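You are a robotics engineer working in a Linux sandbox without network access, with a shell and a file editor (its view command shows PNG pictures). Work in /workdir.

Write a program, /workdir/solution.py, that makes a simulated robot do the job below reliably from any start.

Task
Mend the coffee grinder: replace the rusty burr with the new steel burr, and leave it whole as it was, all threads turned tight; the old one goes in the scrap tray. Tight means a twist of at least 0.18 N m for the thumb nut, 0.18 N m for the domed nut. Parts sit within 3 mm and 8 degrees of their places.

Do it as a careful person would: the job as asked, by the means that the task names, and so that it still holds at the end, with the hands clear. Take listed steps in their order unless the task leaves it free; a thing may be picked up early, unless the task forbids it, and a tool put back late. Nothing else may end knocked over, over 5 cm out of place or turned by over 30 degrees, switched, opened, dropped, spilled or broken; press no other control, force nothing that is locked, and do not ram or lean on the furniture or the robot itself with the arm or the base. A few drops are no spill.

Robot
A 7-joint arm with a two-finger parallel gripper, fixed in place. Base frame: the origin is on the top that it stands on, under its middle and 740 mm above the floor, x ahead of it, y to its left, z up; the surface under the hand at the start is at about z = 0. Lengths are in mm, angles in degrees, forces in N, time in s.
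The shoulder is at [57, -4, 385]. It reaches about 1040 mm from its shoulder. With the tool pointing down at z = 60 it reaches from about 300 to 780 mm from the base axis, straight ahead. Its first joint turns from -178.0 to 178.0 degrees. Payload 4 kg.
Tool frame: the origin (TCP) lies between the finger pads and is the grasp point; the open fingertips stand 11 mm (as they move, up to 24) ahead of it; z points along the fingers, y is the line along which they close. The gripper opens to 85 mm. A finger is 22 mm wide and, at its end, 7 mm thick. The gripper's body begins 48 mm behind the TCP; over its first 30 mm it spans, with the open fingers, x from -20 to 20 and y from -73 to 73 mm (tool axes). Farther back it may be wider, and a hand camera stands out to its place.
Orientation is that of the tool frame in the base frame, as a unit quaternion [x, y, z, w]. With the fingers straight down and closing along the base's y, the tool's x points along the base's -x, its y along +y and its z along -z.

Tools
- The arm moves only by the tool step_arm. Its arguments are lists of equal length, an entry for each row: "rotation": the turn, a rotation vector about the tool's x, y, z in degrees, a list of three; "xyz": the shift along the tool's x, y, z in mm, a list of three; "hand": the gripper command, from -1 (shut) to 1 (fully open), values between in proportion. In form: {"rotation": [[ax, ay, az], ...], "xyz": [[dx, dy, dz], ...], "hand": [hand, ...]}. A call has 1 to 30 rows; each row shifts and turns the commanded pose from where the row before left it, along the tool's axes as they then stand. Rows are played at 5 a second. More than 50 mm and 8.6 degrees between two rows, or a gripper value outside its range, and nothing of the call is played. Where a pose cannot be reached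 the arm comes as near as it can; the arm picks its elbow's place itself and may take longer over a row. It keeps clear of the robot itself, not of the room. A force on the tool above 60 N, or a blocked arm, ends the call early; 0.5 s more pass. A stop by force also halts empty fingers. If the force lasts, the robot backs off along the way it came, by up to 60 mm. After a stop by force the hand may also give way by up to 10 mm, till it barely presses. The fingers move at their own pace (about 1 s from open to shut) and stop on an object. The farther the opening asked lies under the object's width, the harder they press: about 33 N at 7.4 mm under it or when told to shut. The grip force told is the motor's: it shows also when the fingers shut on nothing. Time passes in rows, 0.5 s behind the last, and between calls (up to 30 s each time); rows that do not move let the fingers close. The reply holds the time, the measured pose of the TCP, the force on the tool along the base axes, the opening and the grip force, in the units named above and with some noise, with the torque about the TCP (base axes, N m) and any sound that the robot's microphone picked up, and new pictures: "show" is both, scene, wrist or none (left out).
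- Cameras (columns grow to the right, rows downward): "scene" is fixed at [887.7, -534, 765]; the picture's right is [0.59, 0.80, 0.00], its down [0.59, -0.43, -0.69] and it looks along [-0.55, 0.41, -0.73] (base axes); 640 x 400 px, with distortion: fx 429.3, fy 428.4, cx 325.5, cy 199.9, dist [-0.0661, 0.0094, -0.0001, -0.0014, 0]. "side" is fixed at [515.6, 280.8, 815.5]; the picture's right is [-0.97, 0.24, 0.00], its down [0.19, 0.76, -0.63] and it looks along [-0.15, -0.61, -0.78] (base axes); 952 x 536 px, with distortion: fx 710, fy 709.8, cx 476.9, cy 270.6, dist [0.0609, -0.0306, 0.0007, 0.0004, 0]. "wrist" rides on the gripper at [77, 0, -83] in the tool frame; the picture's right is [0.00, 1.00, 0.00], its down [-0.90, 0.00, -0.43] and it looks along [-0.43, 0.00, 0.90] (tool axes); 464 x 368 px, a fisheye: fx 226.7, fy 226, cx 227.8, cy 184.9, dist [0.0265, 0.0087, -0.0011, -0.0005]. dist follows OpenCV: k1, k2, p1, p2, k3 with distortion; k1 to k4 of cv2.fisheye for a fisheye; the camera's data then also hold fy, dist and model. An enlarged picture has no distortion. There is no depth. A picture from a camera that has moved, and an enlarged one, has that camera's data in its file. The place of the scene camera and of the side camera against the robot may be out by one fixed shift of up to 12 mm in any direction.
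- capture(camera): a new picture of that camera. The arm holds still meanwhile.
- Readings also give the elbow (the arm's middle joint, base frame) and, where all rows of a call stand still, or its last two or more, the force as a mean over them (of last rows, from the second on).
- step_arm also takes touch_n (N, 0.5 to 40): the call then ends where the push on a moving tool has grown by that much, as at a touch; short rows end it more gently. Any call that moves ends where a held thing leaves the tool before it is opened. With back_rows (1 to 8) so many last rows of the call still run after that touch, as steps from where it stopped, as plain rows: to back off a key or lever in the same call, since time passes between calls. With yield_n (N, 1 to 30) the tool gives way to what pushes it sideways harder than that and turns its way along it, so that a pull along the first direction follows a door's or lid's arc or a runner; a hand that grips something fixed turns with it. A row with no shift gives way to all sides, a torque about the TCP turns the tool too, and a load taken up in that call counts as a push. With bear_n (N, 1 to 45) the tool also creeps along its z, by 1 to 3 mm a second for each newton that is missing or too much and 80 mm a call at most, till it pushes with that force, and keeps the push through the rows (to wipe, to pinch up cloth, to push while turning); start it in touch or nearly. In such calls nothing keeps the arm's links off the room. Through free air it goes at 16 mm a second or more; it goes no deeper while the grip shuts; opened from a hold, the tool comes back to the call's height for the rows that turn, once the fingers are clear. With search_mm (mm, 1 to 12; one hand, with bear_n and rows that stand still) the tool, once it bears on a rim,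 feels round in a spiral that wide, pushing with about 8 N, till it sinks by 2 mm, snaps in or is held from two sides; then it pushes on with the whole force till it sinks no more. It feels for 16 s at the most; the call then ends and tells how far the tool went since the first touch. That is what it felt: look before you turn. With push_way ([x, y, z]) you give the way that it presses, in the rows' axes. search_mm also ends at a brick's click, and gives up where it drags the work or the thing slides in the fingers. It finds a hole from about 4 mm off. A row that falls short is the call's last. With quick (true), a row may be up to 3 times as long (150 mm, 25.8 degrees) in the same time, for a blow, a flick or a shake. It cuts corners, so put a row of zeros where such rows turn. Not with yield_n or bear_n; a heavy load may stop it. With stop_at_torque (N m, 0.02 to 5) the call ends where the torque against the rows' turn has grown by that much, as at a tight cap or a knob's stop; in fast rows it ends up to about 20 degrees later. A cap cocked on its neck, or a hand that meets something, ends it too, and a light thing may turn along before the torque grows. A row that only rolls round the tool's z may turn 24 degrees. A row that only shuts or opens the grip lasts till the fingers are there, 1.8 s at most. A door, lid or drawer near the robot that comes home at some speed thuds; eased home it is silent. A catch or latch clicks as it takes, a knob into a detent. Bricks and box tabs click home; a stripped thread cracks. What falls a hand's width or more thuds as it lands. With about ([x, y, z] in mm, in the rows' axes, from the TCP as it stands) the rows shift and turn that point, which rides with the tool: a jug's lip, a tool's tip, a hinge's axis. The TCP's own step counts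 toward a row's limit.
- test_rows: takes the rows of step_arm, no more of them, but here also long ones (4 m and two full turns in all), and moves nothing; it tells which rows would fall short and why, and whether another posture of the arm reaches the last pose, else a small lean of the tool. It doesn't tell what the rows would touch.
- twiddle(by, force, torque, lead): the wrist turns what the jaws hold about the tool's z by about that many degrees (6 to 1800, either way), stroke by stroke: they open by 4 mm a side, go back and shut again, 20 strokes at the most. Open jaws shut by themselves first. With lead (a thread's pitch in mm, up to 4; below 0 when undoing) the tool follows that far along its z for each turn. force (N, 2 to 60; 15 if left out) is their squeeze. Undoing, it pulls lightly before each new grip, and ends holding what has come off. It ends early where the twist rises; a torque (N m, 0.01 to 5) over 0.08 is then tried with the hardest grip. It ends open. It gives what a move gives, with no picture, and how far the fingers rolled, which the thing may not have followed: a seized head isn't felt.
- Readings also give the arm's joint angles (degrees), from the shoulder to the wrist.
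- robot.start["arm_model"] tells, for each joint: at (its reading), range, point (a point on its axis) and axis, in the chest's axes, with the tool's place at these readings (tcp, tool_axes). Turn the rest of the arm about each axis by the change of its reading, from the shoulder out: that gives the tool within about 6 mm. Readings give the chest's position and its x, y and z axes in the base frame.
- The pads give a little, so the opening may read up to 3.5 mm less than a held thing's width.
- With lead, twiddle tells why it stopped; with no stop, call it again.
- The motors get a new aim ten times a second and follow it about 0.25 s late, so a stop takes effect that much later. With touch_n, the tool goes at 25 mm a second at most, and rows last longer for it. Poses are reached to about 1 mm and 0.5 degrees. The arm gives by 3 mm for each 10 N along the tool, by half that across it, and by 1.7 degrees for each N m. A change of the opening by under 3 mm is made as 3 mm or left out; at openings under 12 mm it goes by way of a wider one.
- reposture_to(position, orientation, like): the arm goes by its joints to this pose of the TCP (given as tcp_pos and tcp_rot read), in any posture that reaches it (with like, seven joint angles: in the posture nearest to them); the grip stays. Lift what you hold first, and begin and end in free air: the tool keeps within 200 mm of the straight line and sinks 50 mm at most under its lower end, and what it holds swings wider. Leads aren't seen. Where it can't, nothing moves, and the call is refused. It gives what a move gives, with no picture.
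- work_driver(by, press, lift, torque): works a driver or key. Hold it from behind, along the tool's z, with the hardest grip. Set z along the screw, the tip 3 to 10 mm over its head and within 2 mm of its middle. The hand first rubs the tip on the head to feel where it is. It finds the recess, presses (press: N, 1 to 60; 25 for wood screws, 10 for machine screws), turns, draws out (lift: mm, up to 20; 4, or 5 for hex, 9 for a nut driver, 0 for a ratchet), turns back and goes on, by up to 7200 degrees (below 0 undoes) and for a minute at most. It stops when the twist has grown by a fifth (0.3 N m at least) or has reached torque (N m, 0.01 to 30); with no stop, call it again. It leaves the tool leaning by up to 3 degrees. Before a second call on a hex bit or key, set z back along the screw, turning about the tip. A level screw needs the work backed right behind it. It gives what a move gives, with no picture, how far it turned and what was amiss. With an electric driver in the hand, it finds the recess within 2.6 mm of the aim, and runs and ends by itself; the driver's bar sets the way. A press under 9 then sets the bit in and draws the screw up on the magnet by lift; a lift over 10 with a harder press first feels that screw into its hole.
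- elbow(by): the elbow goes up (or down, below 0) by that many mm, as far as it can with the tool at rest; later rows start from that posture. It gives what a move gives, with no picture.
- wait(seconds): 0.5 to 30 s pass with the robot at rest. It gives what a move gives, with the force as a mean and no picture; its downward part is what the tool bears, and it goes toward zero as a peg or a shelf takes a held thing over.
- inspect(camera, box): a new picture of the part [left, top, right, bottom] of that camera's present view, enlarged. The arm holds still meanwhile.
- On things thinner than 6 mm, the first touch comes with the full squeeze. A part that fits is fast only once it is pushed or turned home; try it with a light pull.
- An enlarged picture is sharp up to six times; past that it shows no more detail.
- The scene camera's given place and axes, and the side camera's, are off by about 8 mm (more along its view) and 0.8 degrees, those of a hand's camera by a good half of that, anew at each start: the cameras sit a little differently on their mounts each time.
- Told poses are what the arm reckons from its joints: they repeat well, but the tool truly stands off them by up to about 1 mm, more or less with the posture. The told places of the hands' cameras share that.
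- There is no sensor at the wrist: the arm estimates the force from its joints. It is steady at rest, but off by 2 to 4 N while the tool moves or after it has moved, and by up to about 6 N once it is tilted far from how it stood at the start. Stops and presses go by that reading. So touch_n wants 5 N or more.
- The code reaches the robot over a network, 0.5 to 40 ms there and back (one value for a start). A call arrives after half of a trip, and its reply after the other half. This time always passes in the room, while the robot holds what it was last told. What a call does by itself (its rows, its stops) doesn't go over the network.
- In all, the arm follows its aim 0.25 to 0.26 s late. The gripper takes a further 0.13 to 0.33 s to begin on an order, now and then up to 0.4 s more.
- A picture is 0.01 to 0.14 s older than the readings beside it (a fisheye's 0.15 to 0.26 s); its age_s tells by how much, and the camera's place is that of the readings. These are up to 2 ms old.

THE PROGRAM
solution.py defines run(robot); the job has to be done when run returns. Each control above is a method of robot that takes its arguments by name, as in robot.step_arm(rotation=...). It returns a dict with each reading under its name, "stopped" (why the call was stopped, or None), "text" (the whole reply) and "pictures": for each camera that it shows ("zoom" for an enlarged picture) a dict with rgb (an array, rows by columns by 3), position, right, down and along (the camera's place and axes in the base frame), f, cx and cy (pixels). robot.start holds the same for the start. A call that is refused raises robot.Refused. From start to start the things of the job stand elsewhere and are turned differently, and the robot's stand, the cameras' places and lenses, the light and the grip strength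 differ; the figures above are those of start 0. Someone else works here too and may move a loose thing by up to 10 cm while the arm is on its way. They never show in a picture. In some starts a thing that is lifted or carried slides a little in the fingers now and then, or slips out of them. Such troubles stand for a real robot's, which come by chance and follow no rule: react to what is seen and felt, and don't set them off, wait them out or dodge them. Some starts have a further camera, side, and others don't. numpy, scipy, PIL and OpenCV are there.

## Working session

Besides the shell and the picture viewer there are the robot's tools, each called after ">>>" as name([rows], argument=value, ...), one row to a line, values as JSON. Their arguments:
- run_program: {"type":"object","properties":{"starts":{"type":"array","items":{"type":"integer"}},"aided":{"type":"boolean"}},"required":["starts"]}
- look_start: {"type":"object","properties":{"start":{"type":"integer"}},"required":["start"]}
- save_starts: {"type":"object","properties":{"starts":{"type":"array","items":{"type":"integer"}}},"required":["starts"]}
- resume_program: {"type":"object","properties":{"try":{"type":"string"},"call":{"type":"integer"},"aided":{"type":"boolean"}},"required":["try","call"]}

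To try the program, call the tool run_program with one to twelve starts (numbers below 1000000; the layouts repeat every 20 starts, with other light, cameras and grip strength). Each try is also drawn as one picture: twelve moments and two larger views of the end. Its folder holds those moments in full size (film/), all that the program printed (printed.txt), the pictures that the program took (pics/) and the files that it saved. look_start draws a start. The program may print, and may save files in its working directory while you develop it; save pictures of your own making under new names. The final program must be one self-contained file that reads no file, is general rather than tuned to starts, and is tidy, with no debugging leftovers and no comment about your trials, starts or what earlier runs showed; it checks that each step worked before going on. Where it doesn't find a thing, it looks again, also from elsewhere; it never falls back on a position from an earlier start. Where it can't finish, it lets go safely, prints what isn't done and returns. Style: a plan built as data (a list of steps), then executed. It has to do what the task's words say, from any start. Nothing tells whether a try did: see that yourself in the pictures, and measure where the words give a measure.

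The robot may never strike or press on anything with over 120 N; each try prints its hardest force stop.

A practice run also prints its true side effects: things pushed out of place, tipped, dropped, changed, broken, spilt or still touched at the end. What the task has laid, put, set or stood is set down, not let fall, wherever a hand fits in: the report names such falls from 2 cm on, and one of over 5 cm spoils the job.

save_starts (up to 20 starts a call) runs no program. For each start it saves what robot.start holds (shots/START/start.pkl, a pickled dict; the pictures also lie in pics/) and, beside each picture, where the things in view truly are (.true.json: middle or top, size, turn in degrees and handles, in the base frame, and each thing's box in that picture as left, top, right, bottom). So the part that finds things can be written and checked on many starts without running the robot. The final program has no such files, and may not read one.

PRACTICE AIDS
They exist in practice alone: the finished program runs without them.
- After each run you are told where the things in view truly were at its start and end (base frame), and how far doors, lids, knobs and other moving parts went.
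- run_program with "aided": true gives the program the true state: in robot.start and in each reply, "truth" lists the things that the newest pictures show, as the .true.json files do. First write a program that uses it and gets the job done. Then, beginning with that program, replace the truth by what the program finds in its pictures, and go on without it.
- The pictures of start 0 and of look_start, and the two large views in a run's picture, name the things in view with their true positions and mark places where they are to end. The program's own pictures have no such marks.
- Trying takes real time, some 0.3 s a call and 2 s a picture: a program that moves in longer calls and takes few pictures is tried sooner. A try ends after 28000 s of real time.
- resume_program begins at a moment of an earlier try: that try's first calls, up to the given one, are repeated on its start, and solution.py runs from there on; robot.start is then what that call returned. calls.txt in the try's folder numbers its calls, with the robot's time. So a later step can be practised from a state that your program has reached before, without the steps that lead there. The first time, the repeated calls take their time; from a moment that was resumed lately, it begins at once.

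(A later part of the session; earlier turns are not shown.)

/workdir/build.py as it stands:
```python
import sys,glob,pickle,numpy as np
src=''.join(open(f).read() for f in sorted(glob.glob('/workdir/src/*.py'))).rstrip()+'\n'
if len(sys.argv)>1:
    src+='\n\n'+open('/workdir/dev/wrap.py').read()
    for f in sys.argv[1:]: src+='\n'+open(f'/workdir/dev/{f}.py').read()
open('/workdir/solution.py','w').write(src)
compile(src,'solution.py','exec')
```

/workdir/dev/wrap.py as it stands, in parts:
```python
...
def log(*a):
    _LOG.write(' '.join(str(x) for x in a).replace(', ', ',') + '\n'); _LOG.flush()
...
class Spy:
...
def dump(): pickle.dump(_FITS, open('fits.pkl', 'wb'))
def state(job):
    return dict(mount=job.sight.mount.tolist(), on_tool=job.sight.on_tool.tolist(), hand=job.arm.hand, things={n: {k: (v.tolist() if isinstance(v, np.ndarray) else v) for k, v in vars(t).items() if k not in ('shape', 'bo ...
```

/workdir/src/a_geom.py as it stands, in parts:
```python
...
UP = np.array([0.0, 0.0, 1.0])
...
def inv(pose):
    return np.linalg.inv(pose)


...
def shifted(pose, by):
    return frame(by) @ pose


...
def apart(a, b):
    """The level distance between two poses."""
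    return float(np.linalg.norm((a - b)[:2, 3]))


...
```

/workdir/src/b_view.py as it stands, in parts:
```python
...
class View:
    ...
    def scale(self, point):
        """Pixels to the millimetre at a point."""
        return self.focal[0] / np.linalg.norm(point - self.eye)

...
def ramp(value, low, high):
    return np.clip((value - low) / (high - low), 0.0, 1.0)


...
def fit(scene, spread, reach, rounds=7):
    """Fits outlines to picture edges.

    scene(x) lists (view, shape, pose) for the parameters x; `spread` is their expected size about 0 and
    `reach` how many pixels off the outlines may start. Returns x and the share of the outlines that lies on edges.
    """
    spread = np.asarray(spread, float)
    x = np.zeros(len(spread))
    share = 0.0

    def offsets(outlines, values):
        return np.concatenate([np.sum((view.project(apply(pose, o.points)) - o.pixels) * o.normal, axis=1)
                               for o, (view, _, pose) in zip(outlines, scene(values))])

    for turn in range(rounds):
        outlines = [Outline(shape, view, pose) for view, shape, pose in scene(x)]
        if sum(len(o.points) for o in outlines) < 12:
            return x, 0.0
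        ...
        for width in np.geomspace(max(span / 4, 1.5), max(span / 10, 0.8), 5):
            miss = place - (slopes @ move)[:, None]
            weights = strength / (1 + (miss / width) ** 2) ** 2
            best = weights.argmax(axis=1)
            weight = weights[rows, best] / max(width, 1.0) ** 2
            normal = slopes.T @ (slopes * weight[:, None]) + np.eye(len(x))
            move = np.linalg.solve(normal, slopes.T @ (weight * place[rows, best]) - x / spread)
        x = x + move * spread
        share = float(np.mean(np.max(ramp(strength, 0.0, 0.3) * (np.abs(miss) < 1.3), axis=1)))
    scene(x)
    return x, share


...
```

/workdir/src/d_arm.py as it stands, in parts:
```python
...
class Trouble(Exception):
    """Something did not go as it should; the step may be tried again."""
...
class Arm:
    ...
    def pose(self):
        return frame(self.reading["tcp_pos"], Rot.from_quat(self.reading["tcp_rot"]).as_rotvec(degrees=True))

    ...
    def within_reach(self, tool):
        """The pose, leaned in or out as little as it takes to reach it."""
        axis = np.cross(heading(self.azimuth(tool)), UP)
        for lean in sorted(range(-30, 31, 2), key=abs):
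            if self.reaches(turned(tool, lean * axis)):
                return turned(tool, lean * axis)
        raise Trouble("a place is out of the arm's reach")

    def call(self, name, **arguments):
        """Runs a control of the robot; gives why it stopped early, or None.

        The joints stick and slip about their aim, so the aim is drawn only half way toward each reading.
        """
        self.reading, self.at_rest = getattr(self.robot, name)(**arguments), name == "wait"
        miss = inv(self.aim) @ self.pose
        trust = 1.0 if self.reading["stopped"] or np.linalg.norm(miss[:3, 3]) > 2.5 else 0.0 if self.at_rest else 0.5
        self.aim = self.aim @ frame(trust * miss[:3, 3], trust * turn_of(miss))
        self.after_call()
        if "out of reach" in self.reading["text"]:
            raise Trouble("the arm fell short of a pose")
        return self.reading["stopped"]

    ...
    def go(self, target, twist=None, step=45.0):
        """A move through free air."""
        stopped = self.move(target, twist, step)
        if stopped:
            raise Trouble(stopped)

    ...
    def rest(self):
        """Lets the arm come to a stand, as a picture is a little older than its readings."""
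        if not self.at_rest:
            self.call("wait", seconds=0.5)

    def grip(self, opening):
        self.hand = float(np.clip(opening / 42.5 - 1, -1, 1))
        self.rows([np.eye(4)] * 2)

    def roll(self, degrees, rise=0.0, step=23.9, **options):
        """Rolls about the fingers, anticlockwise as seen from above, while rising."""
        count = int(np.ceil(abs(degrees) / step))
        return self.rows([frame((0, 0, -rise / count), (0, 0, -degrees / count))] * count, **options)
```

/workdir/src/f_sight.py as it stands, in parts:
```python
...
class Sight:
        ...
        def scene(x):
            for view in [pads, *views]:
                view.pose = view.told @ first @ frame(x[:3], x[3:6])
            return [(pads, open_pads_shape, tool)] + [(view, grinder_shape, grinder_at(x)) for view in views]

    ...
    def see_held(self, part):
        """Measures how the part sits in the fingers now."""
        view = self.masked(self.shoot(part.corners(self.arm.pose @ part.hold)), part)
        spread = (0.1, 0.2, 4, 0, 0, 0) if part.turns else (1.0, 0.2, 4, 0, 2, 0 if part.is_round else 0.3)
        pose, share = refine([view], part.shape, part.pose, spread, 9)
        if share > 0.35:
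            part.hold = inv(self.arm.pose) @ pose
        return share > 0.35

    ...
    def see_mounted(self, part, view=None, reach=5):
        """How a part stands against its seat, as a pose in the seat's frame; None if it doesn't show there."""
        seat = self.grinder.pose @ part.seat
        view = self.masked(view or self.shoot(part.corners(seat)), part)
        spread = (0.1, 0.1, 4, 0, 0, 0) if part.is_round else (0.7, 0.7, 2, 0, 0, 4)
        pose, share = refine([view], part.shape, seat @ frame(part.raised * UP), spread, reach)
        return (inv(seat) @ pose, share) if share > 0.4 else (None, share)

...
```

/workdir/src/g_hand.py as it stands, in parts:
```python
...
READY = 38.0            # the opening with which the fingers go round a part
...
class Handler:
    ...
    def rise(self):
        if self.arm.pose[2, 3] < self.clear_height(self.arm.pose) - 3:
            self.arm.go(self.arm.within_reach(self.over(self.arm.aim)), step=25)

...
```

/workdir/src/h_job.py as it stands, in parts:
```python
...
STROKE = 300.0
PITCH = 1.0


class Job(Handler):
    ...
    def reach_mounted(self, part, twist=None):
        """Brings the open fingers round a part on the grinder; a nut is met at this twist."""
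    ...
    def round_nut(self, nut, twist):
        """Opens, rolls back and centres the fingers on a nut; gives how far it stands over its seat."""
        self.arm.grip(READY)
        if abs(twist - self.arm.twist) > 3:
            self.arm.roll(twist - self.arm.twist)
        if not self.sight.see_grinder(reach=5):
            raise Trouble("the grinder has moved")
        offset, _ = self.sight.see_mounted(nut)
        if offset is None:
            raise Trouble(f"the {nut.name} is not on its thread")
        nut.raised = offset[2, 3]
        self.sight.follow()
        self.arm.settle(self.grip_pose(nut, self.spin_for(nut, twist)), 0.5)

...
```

View /workdir/v/a.png

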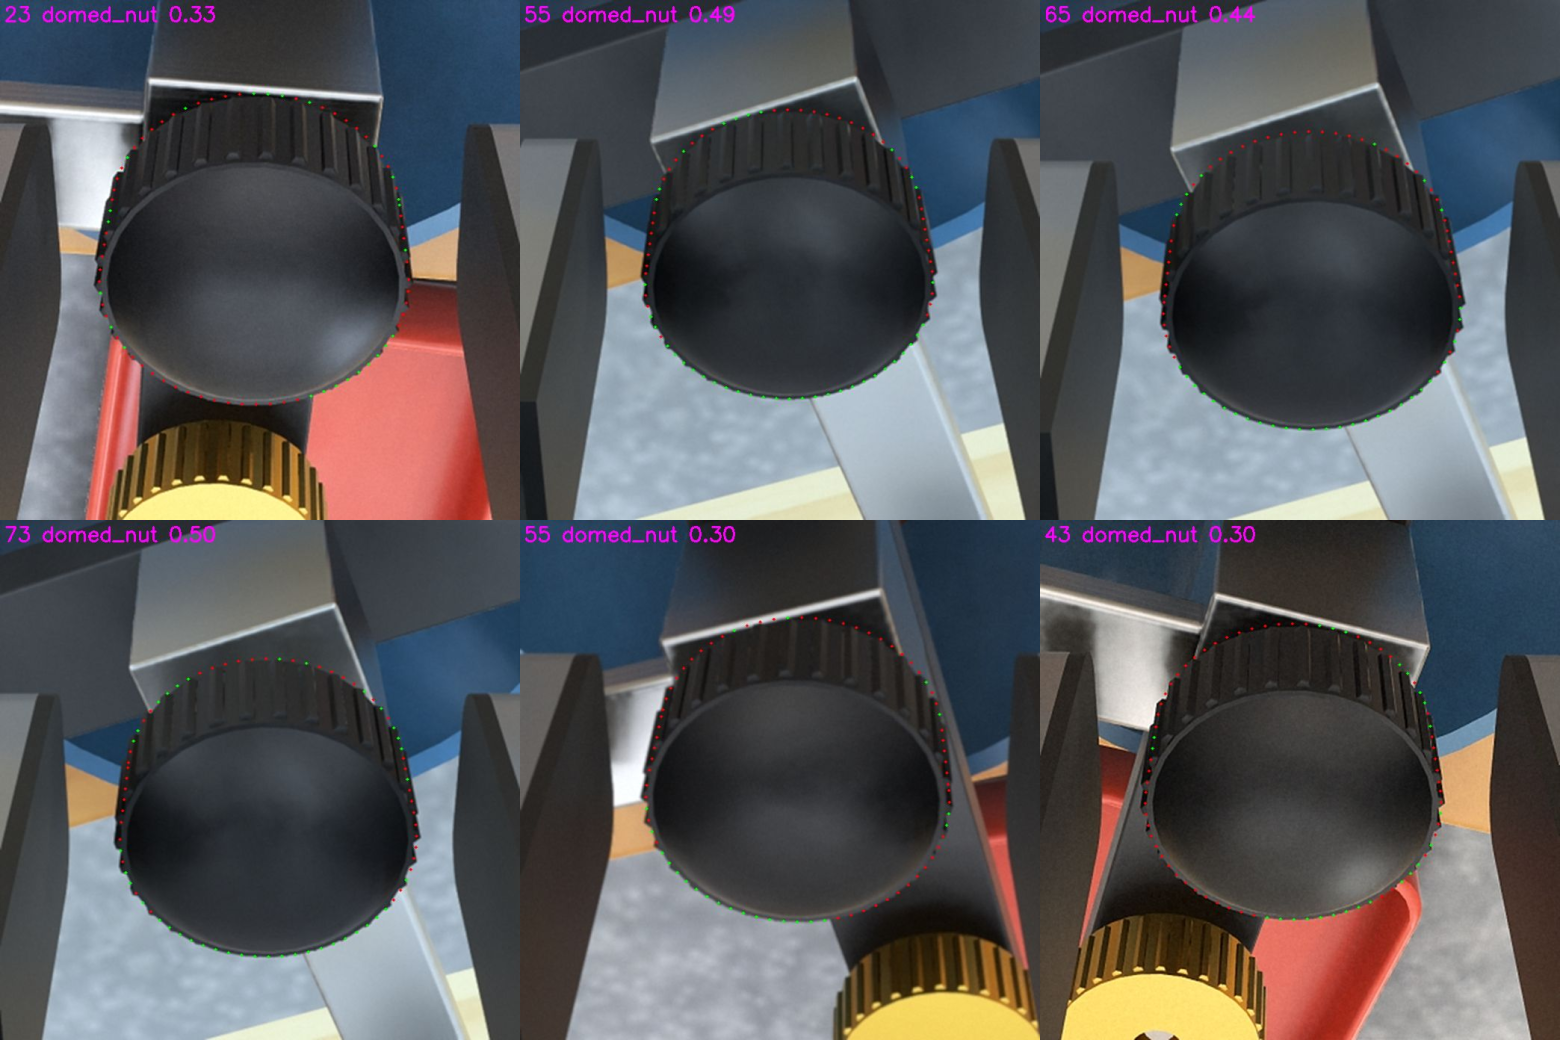

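```bash
cd /workdir && python3 - <<'E'
import re
def sub(f,a,b,n=1):
    s=open(f).read(); assert s.count(a)>=1,(f,a); open(f,'w').write(s.replace(a,b) if n==0 else s.replace(a,b,n))
sub('src/b_view.py',"""        share = float(np.mean(np.max(ramp(strength, 0.0, 0.3) * (np.abs(miss) < 1.3), axis=1)))
    scene(x)
    return x, share""","""    view, _, pose = scene(x)[-1]
    on_edge = np.abs(miss) < np.clip(0.25 * view.scale(pose[:3, 3]), 1.3, 2.5)
    return x, float(np.mean(np.max(ramp(strength, 0.0, 0.3) * on_edge, axis=1)))""")
sub('src/b_view.py',"    x = np.zeros(len(spread))\n    share = 0.0\n","    x = np.zeros(len(spread))\n")
sub('src/d_arm.py','if "out of reach" in self.reading["text"]:','if name == "step_arm" and "out of reach" in self.reading["text"]:')
sub('src/f_sight.py',"return (inv(seat) @ pose, share) if share > 0.4 else (None, share)","return inv(seat) @ pose if share > 0.25 else None")
sub('src/h_job.py',"offset, _ = self.sight.see_mounted(nut)","offset = self.sight.see_mounted(nut)")
sub('src/f_sight.py',"        if share > 0.35:\n            part.hold = inv(self.arm.pose) @ pose\n        return share > 0.35","        if share > 0.3:\n            part.hold = inv(self.arm.pose) @ pose\n        return share > 0.3")
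open('src/h_job.py','a').write('''
    def screw_tight(self, nut):
        """Runs a nut down its thread and tightens it, pressing on it so that the grinder stays put."""
        if apart(self.arm.pose, nut.pose) > 4 or self.arm.pose[2, 3] > nut.pose[2, 3] + nut.grip_z + 6:
            self.reach_mounted(nut, STROKE / 2)
        for _ in range(20):
            self.round_nut(nut, STROKE / 2)
            self.arm.grip(0)
            step, press = (5.0, 15.0) if nut.raised < 1.8 else (23.9, 6.0)
            if self.arm.roll(-STROKE, step=step, bear_n=press, stop_at_torque=AIMED_TWIST):
                if self.twist_released() > LEAST_TWIST and nut.raised < 1.8:
                    nut.raised = 0.0
                    return
        raise Trouble(f"the {nut.name} does not come tight")

    def twist_released(self):
        """Opens the fingers; gives the twist that they were holding."""
        self.arm.rest()
        loaded = self.arm.reading["torque"][2]
        self.arm.grip(READY)
        self.arm.rest()
        return loaded - self.arm.reading["torque"][2]

    def recover(self):
        """After a trouble: frees the fingers unless they carry something, and gets clear."""
        if self.held is None:
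            self.arm.grip(READY)
        self.rise()

    def hands_clear(self):
        self.rise()
        self.arm.go(self.arm.within_reach(shifted(self.arm.aim, 60 * UP)))


# ---------------------------------------------------------------- the plan

PLAN = [
    (Job.survey,),
    (Job.take_off, "domed nut"),
    (Job.take_off, "crank"),
    (Job.take_off, "first thumb nut"),
    (Job.take_off, "second thumb nut"),
    (Job.take_off, "bridge"),
    (Job.scrap, "rusty burr"),
    (Job.put_on, "new burr"),
    (Job.put_on, "bridge"),
    (Job.put_on, "first thumb nut"),
    (Job.put_on, "second thumb nut"),
    (Job.put_on, "crank"),
    (Job.put_on, "domed nut"),
    (Job.hands_clear,),
]


def run(robot):
    job = Job(robot)
    for action, *names in PLAN:
        for attempt in range(4):
            try:
                if attempt:
                    job.recover()
                action(job, *(job.things[name] for name in names))
                break
            except Trouble as trouble:
                print(f"{action.__name__} {' '.join(names)}: {trouble}")
        else:
            return
''')
sub('src/h_job.py',"PITCH = 1.0\n","PITCH = 1.0\nAIMED_TWIST, LEAST_TWIST = 0.35, 0.25\n")
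E
cat > dev/full.py <<'E'
_run = run
_Job0 = Job.__init__
def _init(self, robot):
    _Job0(self, robot); _JOB[0] = self
Job.__init__ = _init
_STATES = {}
def _logged(f):
    def g(job, *a):
        log('==', f.__name__, *[p.name for p in a], 'call', _N[0]); _STATES[_N[0]] = state(job)
        try: return f(job, *a)
        except Exception as e:
            log('!!', repr(e), ' < '.join(f'{x.name}' for x in traceback.extract_tb(e.__traceback__)[::-1])); raise
    g.__name__ = f.__name__
    return g
PLAN[:] = [(_logged(s[0]), *s[1:]) for s in PLAN]
def run(robot):
    try: _run(Spy(robot))
    except Exception:
        log(traceback.format_exc()); print(traceback.format_exc()[-600:])
    job = _JOB[0]; _STATES[_N[0]] = state(job)
    print(_N, job.arm.reading['time_s']); pickle.dump(_STATES, open('states.pkl', 'wb')); dump()
E
python3 build.py full
```

```text
(no output)
```

>>> run_program(starts=[0,1,3,5,11,16])

```text
start 0: the program ran to its end; ended at 339 s after 184 calls; force stops 0; side effects: mend dome is still touched; picture: runs/011_start0/film.png
truly, at the start (base frame, mm): new steel burr middle [359.0, -217.0, 30.0], turned 147.0 degrees; bridge bar middle [480.0, -195.0, 119.0], turned 0.0 degrees; grinder crank middle [480.0, -232.0, 150.0], turned 0.0 degrees; thumb nut middle [418.0, -195.0, 132.0], turned 0.0 degrees; thumb nut middle [542.0, -195.0, 132.0], turned 0.0 degrees; domed nut middle [480.0, -195.0, 160.0], turned 0.0 degrees; rusty burr middle [480.0, -195.0, 90.0], turned 0.0 degrees; mend scrap top [652.0, -175.0, 13.0], turned -4.0 degrees; blue coffee grinder middle [480.0, -195.0, 85.0], turned 0.0 degrees; grey project board middle [480.0, -215.0, 5.0], turned 0.0 degrees
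truly, at the end (base frame, mm): new steel burr middle [359.0, -217.0, 30.0], turned 147.0 degrees; bridge bar middle [480.0, -195.0, 119.0], turned 0.0 degrees; grinder crank middle [480.0, -232.0, 150.0], turned 0.0 degrees; thumb nut middle [418.0, -195.0, 132.0], turned 0.0 degrees; thumb nut middle [542.0, -195.0, 132.0], turned 0.0 degrees; domed nut middle [479.0, -195.0, 265.0], turned -87.0 degrees; rusty burr middle [480.0, -195.0, 90.0], turned 0.0 degrees; mend scrap top [652.0, -175.0, 13.0], turned -4.0 degrees; blue coffee grinder middle [480.0, -195.0, 85.0], turned 0.0 degrees; grey project board middle [480.0, -215.0, 5.0], turned 0.0 degrees; scrap tray middle [652.0, -175.0, 21.0], turned -4.0 degrees
take_off domed nut: there is no free place for the domed nut
take_off domed nut: there is no free place for the domed nut
take_off domed nut: there is no free place for the domed nut
take_off domed nut: there is no free place for the domed nut
[184, 41] 338.8

start 1: the program ran to its end; ended at 782 s after 447 calls; force stops 0; side effects: mend nut0 is still touched; picture: runs/011_start1/film.png
truly, at the start (base frame, mm): new steel burr middle [741.0, -225.0, 30.0], turned 171.0 degrees; bridge bar middle [682.0, -53.0, 119.0], turned 135.0 degrees; grinder crank middle [708.0, -27.0, 150.0], turned 135.0 degrees; thumb nut middle [726.0, -97.0, 132.0], turned 135.0 degrees; thumb nut middle [639.0, -9.0, 132.0], turned 135.0 degrees; domed nut middle [682.0, -53.0, 160.0], turned 135.0 degrees; rusty burr middle [682.0, -53.0, 90.0], turned 135.0 degrees; mend scrap top [547.0, 54.0, 13.0], turned 131.0 degrees; yellow t-shirt middle [306.0, 208.0, 22.0], its own corners (two of the hem, then the upper outer ends) [[325.0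, 259.0, 3.0], [308.0, 200.0, 2.0], [239.0, 228.0, 1.0], [419.0, 157.0, 1.0]], the middle of its top edge [299.0, 150.0, 2.0], 22% lying open; scrap tray middle [547.0, 54.0, 21.0], turned 131.0 degrees
truly, at the end (base frame, mm): new steel burr middle [741.0, -226.0, 30.0], turned 171.0 degrees; bridge bar middle [681.0, -54.0, 119.0], turned 136.0 degrees; grinder crank middle [640.0, 154.0, 26.0], turned 130.0 degrees; thumb nut middle [681.0, -55.0, 257.0], turned 43.0 degrees; thumb nut middle [472.0, 7.0, 17.0], turned 146.0 degrees; domed nut middle [712.0, 111.0, 19.0], turned 131.0 degrees; rusty burr middle [681.0, -54.0, 90.0], turned 136.0 degrees; mend scrap top [546.0, 54.0, 13.0], turned 131.0 degrees; blue coffee grinder middle [681.0, -54.0, 85.0], turned 136.0 degrees; grey project board middle [696.0, -40.0, 5.0], turned 135.0 degrees; scrap tray middle [546.0, 54.0, 21.0], turned 131.0 degrees
take_off second thumb nut: there is no free place for the second thumb nut
take_off second thumb nut: there is no free place for the second thumb nut
take_off second thumb nut: there is no free place for the second thumb nut
take_off second thumb nut: there is no free place for the second thumb nut
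[447, 97] 782.0

start 3: the program ran to its end; ended at 1031 s after 520 calls; force stops 0; side effects: mend bridge is still touched; picture: runs/011_start3/film.png
truly, at the start (base frame, mm): new steel burr middle [479.0, 151.0, 30.0], turned 28.0 degrees; bridge bar middle [445.0, 380.0, 119.0], turned 90.0 degrees; grinder crank middle [482.0, 380.0, 150.0], turned 90.0 degrees; thumb nut middle [445.0, 318.0, 132.0], turned 90.0 degrees; thumb nut middle [445.0, 442.0, 132.0], turned 90.0 degrees; domed nut middle [445.0, 380.0, 160.0], turned 90.0 degrees; rusty burr middle [445.0, 380.0, 90.0], turned 90.0 degrees; mend scrap top [425.0, 552.0, 13.0], turned 86.0 degrees; blue coffee grinder middle [445.0, 380.0, 85.0], turned 90.0 degrees
truly, at the end (base frame, mm): new steel burr middle [479.0, 152.0, 30.0], turned 29.0 degrees; bridge bar middle [445.0, 379.0, 258.0], turned -16.0 degrees; grinder crank middle [424.0, 215.0, 26.0], turned 110.0 degrees; thumb nut middle [550.0, 181.0, 17.0], turned 42.0 degrees; thumb nut middle [565.0, 383.0, 17.0], turned -1.0 degrees; domed nut middle [565.0, 263.0, 19.0], turned 10.0 degrees; rusty burr middle [443.0, 381.0, 90.0], turned 89.0 degrees; mend scrap top [425.0, 553.0, 13.0], turned 86.0 degrees; blue coffee grinder middle [443.0, 380.0, 85.0], turned 89.0 degrees; grey project board middle [465.0, 381.0, 5.0], turned 90.0 degrees; scrap tray middle [425.0, 553.0, 21.0], turned 86.0 degrees
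take_off domed nut: there is no free place for the domed nut
take_off domed nut: there is no free place for the domed nut
take_off bridge: there is no free place for the bridge
take_off bridge: there is no free place for the bridge
take_off bridge: there is no free place for the bridge
take_off bridge: there is no free place for the bridge
[520, 135] 1030.8

start 5: the program ran to its end; ended at 1008 s after 497 calls; force stops 0; side effects: mend bridge is still touched; picture: runs/011_start5/film.png
truly, at the start (base frame, mm): new steel burr middle [358.0, 326.0, 30.0], turned 90.0 degrees; bridge bar middle [445.0, 480.0, 119.0], turned 90.0 degrees; grinder crank middle [482.0, 480.0, 150.0], turned 90.0 degrees; thumb nut middle [445.0, 418.0, 132.0], turned 90.0 degrees; thumb nut middle [445.0, 542.0, 132.0], turned 90.0 degrees; domed nut middle [445.0, 480.0, 160.0], turned 90.0 degrees; rusty burr middle [445.0, 480.0, 90.0], turned 90.0 degrees; mend scrap top [425.0, 652.0, 13.0], turned 86.0 degrees
truly, at the end (base frame, mm): new steel burr middle [358.0, 325.0, 30.0], turned 90.0 degrees; bridge bar middle [445.0, 477.0, 260.0], turned -9.0 degrees; grinder crank middle [485.0, 300.0, 26.0], turned 70.0 degrees; thumb nut middle [641.0, 301.0, 14.0], turned -160.0 degrees; thumb nut middle [565.0, 463.0, 17.0], turned 2.0 degrees; domed nut middle [549.0, 358.0, 19.0], turned -8.0 degrees; rusty burr middle [446.0, 476.0, 90.0], turned 92.0 degrees; mend scrap top [425.0, 651.0, 13.0], turned 86.0 degrees; blue coffee grinder middle [446.0, 476.0, 85.0], turned 92.0 degrees; grey project board middle [465.0, 479.0, 5.0], turned 90.0 degrees; scrap tray middle [425.0, 651.0, 21.0], turned 86.0 degrees
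take_off second thumb nut: there is no free place for the second thumb nut
take_off second thumb nut: the second thumb nut slipped out of the fingers
take_off bridge: there is no free place for the bridge
take_off bridge: there is no free place for the bridge
take_off bridge: there is no free place for the bridge
take_off bridge: there is no free place for the bridge
[497, 132] 1008.3

start 11: the program ran to its end; ended at 952 s after 480 calls; force stops 0; side effects: mend bridge is still touched; picture: runs/011_start11/film.png
truly, at the start (base frame, mm): new steel burr middle [453.0, 230.0, 27.0], turned -103.0 degrees; bridge bar middle [445.0, 480.0, 119.0], turned 90.0 degrees; grinder crank middle [482.0, 480.0, 150.0], turned 90.0 degrees; thumb nut middle [445.0, 418.0, 132.0], turned 90.0 degrees; thumb nut middle [445.0, 542.0, 132.0], turned 90.0 degrees; domed nut middle [445.0, 480.0, 160.0], turned 90.0 degrees; rusty burr middle [445.0, 480.0, 90.0], turned 90.0 degrees; mend scrap top [425.0, 652.0, 13.0], turned 86.0 degrees; blue coffee grinder middle [445.0, 480.0, 85.0], turned 90.0 degrees
truly, at the end (base frame, mm): new steel burr middle [452.0, 229.0, 27.0], turned -103.0 degrees; bridge bar middle [445.0, 476.0, 260.0], turned -9.0 degrees; grinder crank middle [507.0, 301.0, 26.0], turned 50.0 degrees; thumb nut middle [354.0, 341.0, 17.0], turned 112.0 degrees; thumb nut middle [564.0, 465.0, 17.0], turned -9.0 degrees; domed nut middle [548.0, 360.0, 19.0], turned -12.0 degrees; rusty burr middle [444.0, 474.0, 90.0], turned 90.0 degrees; mend scrap top [424.0, 651.0, 13.0], turned 86.0 degrees; blue coffee grinder middle [444.0, 475.0, 85.0], turned 90.0 degrees; grey project board middle [465.0, 479.0, 5.0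], turned 90.0 degrees; scrap tray middle [424.0, 651.0, 21.0], turned 86.0 degrees
take_off bridge: there is no free place for the bridge
take_off bridge: there is no free place for the bridge
take_off bridge: there is no free place for the bridge
take_off bridge: there is no free place for the bridge
[480, 175] 952.2

start 16: the program ran to its end; ended at 368 s after 209 calls; force stops 0; side effects: mend dome is still touched; picture: runs/011_start16/film.png
truly, at the start (base frame, mm): new steel burr middle [300.0, -31.0, 30.0], turned 73.0 degrees; bridge bar middle [430.0, -95.0, 119.0], turned 0.0 degrees; grinder crank middle [430.0, -132.0, 150.0], turned 0.0 degrees; thumb nut middle [368.0, -95.0, 132.0], turned 0.0 degrees; thumb nut middle [492.0, -95.0, 132.0], turned 0.0 degrees; domed nut middle [430.0, -95.0, 160.0], turned 0.0 degrees; rusty burr middle [430.0, -95.0, 90.0], turned 0.0 degrees; mend scrap top [602.0, -75.0, 13.0], turned -4.0 degrees; blue coffee grinder middle [430.0, -95.0, 85.0], turned 0.0 degrees; scrap tray middle [602.0, -75.0, 21.0], turned -4.0 degrees; grey project board middle [430.0, -115.0, 5.0], turned 0.0 degrees
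truly, at the end (base frame, mm): new steel burr middle [300.0, -31.0, 30.0], turned 73.0 degrees; bridge bar middle [429.0, -95.0, 119.0], turned 0.0 degrees; grinder crank middle [429.0, -132.0, 150.0], turned 0.0 degrees; thumb nut middle [367.0, -95.0, 132.0], turned 0.0 degrees; thumb nut middle [491.0, -94.0, 132.0], turned 0.0 degrees; domed nut middle [429.0, -95.0, 265.0], turned -108.0 degrees; rusty burr middle [429.0, -95.0, 90.0], turned 0.0 degrees; mend scrap top [602.0, -75.0, 13.0], turned -4.0 degrees; blue coffee grinder middle [429.0, -95.0, 85.0], turned 0.0 degrees; grey project board middle [430.0, -115.0, 5.0], turned 0.0 degrees; scrap tray middle [602.0, -75.0, 21.0], turned -4.0 degrees
take_off domed nut: there is no free place for the domed nut
take_off domed nut: there is no free place for the domed nut
take_off domed nut: there is no free place for the domed nut
take_off domed nut: there is no free place for the domed nut
[209, 61] 368.0
```

```bash
cd /workdir && grep -n "felt_test" runs/011_start0/log.txt | head -8 | cut -c1-200; ls runs/011_start0/pics | head -80 | tr '\n' ' '; cat mont.py data.py; sed -n 1,40p devv.py
```

```text
121:113 t=165.6 rest<shoot<felt_test wait {'seconds': 0.5} p=[478.6,-194.0,216.3] h=-174.7 l=[0.1,0.2] F=[1.2,-1.4,0.4] T=-0.01 o=24.8 q=68.2,-105.5 
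123:116 t=173.0 rest<shoot<felt_test wait {'seconds': 0.5} p=[405.0,-315.3,216.5] h=-80.1 l=[-0.0,0.2] F=[1.0,-0.2,0.0] T=-0.01 o=24.8 q=43.6,-9.1 
125:119 t=180.2 rest<shoot<felt_test wait {'seconds': 0.5} p=[479.0,-193.7,280.4] h=14.9 l=[-0.1,-0.1] F=[1.1,-0.3,-1.4] T=-0.05 o=24.8 q=20.8,50.3 
127:122 t=186.2 rest<shoot<felt_test wait {'seconds': 0.5} p=[599.4,-283.8,215.8] h=-19.8 l=[0.2,-0.0] F=[0.2,1.2,-1.6] T=0.03 o=24.8 q=27.5,22.4 
129:125 t=194.4 rest<shoot<felt_test wait {'seconds': 0.5} p=[479.2,-194.2,280.2] h=115.2 l=[-0.1,0.1] F=[-0.2,1.2,1.0] T=0.04 o=24.8 q=-6.1,137.0 
131:128 t=204.5 rest<shoot<felt_test wait {'seconds': 0.5} p=[404.3,-329.4,215.7] h=-79.9 l=[-0.1,-0.1] F=[1.2,1.4,0.6] T=0.02 o=24.8 q=44.3,-7.0 
135:131 t=210.1 rest<shoot<felt_test wait {'seconds': 0.5} p=[478.9,-193.7,279.7] h=-84.7 l=[-0.3,-0.0] F=[-0.9,0.5,0.8] T=0.04 o=24.8 q=50.7,-33.4 
137:134 t=217.1 rest<shoot<felt_test wait {'seconds': 0.5} p=[600.0,-284.3,215.9] h=-20.1 l=[0.2,-0.2] F=[0.3,0.9,0.9] T=0.02 o=24.8 q=27.9,22.3 
000_scene.json 000_scene.png 000_side.json 000_side.png 000_wrist.json 000_wrist.png 003_zoom.json 003_zoom.png 007_wrist.json 007_wrist.png 008_wrist.json 008_wrist.png 009_zoom.json 009_zoom.png 010_zoom.json 010_zoom.png 013_zoom.json 013_zoom.png 014_zoom.json 014_zoom.png 015_zoom.json 015_zoom.png 016_zoom.json 016_zoom.png 020_wrist.json 020_wrist.png 021_zoom.json 021_zoom.png 025_wrist.json 025_wrist.png 026_zoom.json 026_zoom.png 031_zoom.json 031_zoom.png 034_zoom.json 034_zoom.png 039_zoom.json 039_zoom.png 040_zoom.json 040_zoom.png 048_zoom.json 048_zoom.png 049_zoom.json 049_zoom.png 058_zoom.json 058_zoom.png 059_zoom.json 059_zoom.png 072_zoom.json 072_zoom.png 073_zoom.json 073_zoom.png 081_zoom.json 081_zoom.png 082_zoom.json 082_zoom.png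 091_zoom.json 091_zoom.png 092_zoom.json 092_zoom.png 100_zoom.json 100_zoom.png 101_zoom.json 101_zoom.png 111_zoom.json 111_zoom.png 112_zoom.json 112_zoom.png 120_zoom.json 120_zoom.png 121_zoom.json 121_zoom.png 129_zoom.json 129_zoom.png 130_zoom.json 130_zoom.png 137_wrist.json 137_wrist.png 141_wrist.json 141_wrist.png import sys,cv2,numpy as np,os
def mont(files,out,cols=3,size=600):
    ims=[]
    for f in files:
        im=cv2.imread(f) if isinstance(f,str) else f
        k=size/max(im.shape[:2]); im=cv2.resize(im,None,fx=k,fy=k,interpolation=cv2.INTER_CUBIC if k>1 else cv2.INTER_AREA)
        c=np.zeros((size,size,3),np.uint8); c[:im.shape[0],:im.shape[1]]=im[:size,:size]
        if isinstance(f,str): cv2.putText(c,f.split('/')[-3][-11:]+' '+os.path.basename(f) if f.count('/')>1 else f,(4,16),0,0.5,(0,255,0),1)
        ims.append(c)
    while len(ims)%cols: ims.append(np.zeros((size,size,3),np.uint8))
    cv2.imwrite(out,np.vstack([np.hstack(ims[i:i+cols]) for i in range(0,len(ims),cols)]))
if __name__=='__main__':
    mont(sys.argv[4:],sys.argv[1],int(sys.argv[2]),int(sys.argv[3]))
import pickle,glob,numpy as np,cv2
from mont import mont
def logs(run):
    out={}
    for d in sorted(glob.glob(f'runs/{run}_start*'),key=lambda d:int(d.split('start')[1])):
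        try: out[int(d.split('start')[1])]=pickle.load(open(d+'/log.pkl','rb'))
        except Exception as e: print(d,e)
    return out
def bgr(p): return np.ascontiguousarray(np.asarray(p['rgb'])[...,::-1]).astype(np.uint8)
import json
def pic(tag):
    run,n=tag.split('/')
    f=glob.glob(f'runs/{run}_start*/pics/{n}_*.png')[0]
    j=json.load(open(f[:-4]+'.json')); j['rgb']=cv2.imread(f)[...,::-1]
    return j
import glob
exec(''.join(open(f).read() for f in sorted(glob.glob('/workdir/src/*.py'))),globals())
from data import *
def draw(view,items,k=2,im=None,mask=False):
    if im is None:
        im=cv2.resize(view.rgb[...,::-1].astype(np.uint8),None,fx=k,fy=k,interpolation=cv2.INTER_CUBIC)
        if mask:
            for pose,(lo,hi) in view.blocks:
                c=np.array([[x,y,z] for x in (lo[0],hi[0]) for y in (lo[1],hi[1]) for z in (lo[2],hi[2])])
                for i in range(8):
                    for b in (1,2,4):
                        if not i&b:
                            P=apply(pose,np.linspace(c[i],c[i|b],12)); P=P[(P-view.eye)@view.pose[:3,2]>3]
                            if len(P)>1: cv2.polylines(im,[np.clip((view.project(P)+.5)*k,-9999,9999).astype(np.int32)],False,(255,0,255),1)
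    for shape,pose in items:
        o=Outline(shape,view,pose)
        if not len(o.points): continue
        st,pl=o.edges(3)
        ok=np.max(st*(np.abs(pl)<1.3),axis=1)>0.12
        for p,g in zip(o.pixels,ok):
            q=(p+0.5)*k-0.5
            cv2.circle(im,(int(q[0]*16),int(q[1]*16)),20,(0,255,0) if g else (0,0,255),-1,cv2.LINE_AA,4)
    return im
def ortho(view,pose,z,half,res=0.25):
    g=np.arange(-half,half,res); X,Y=np.meshgrid(g,-g)
    P=apply(pose,np.stack([X,Y,0*X+z],-1))
    return view.sample(view.project(P))[...,::-1].astype(np.uint8).copy()
```

```bash
cd /workdir && ls runs/011_start0/pics/*wrist.png | tail -28 | head -9 | xargs python3 mont.py v/a.png 3 520
```

```text
(no output)
```

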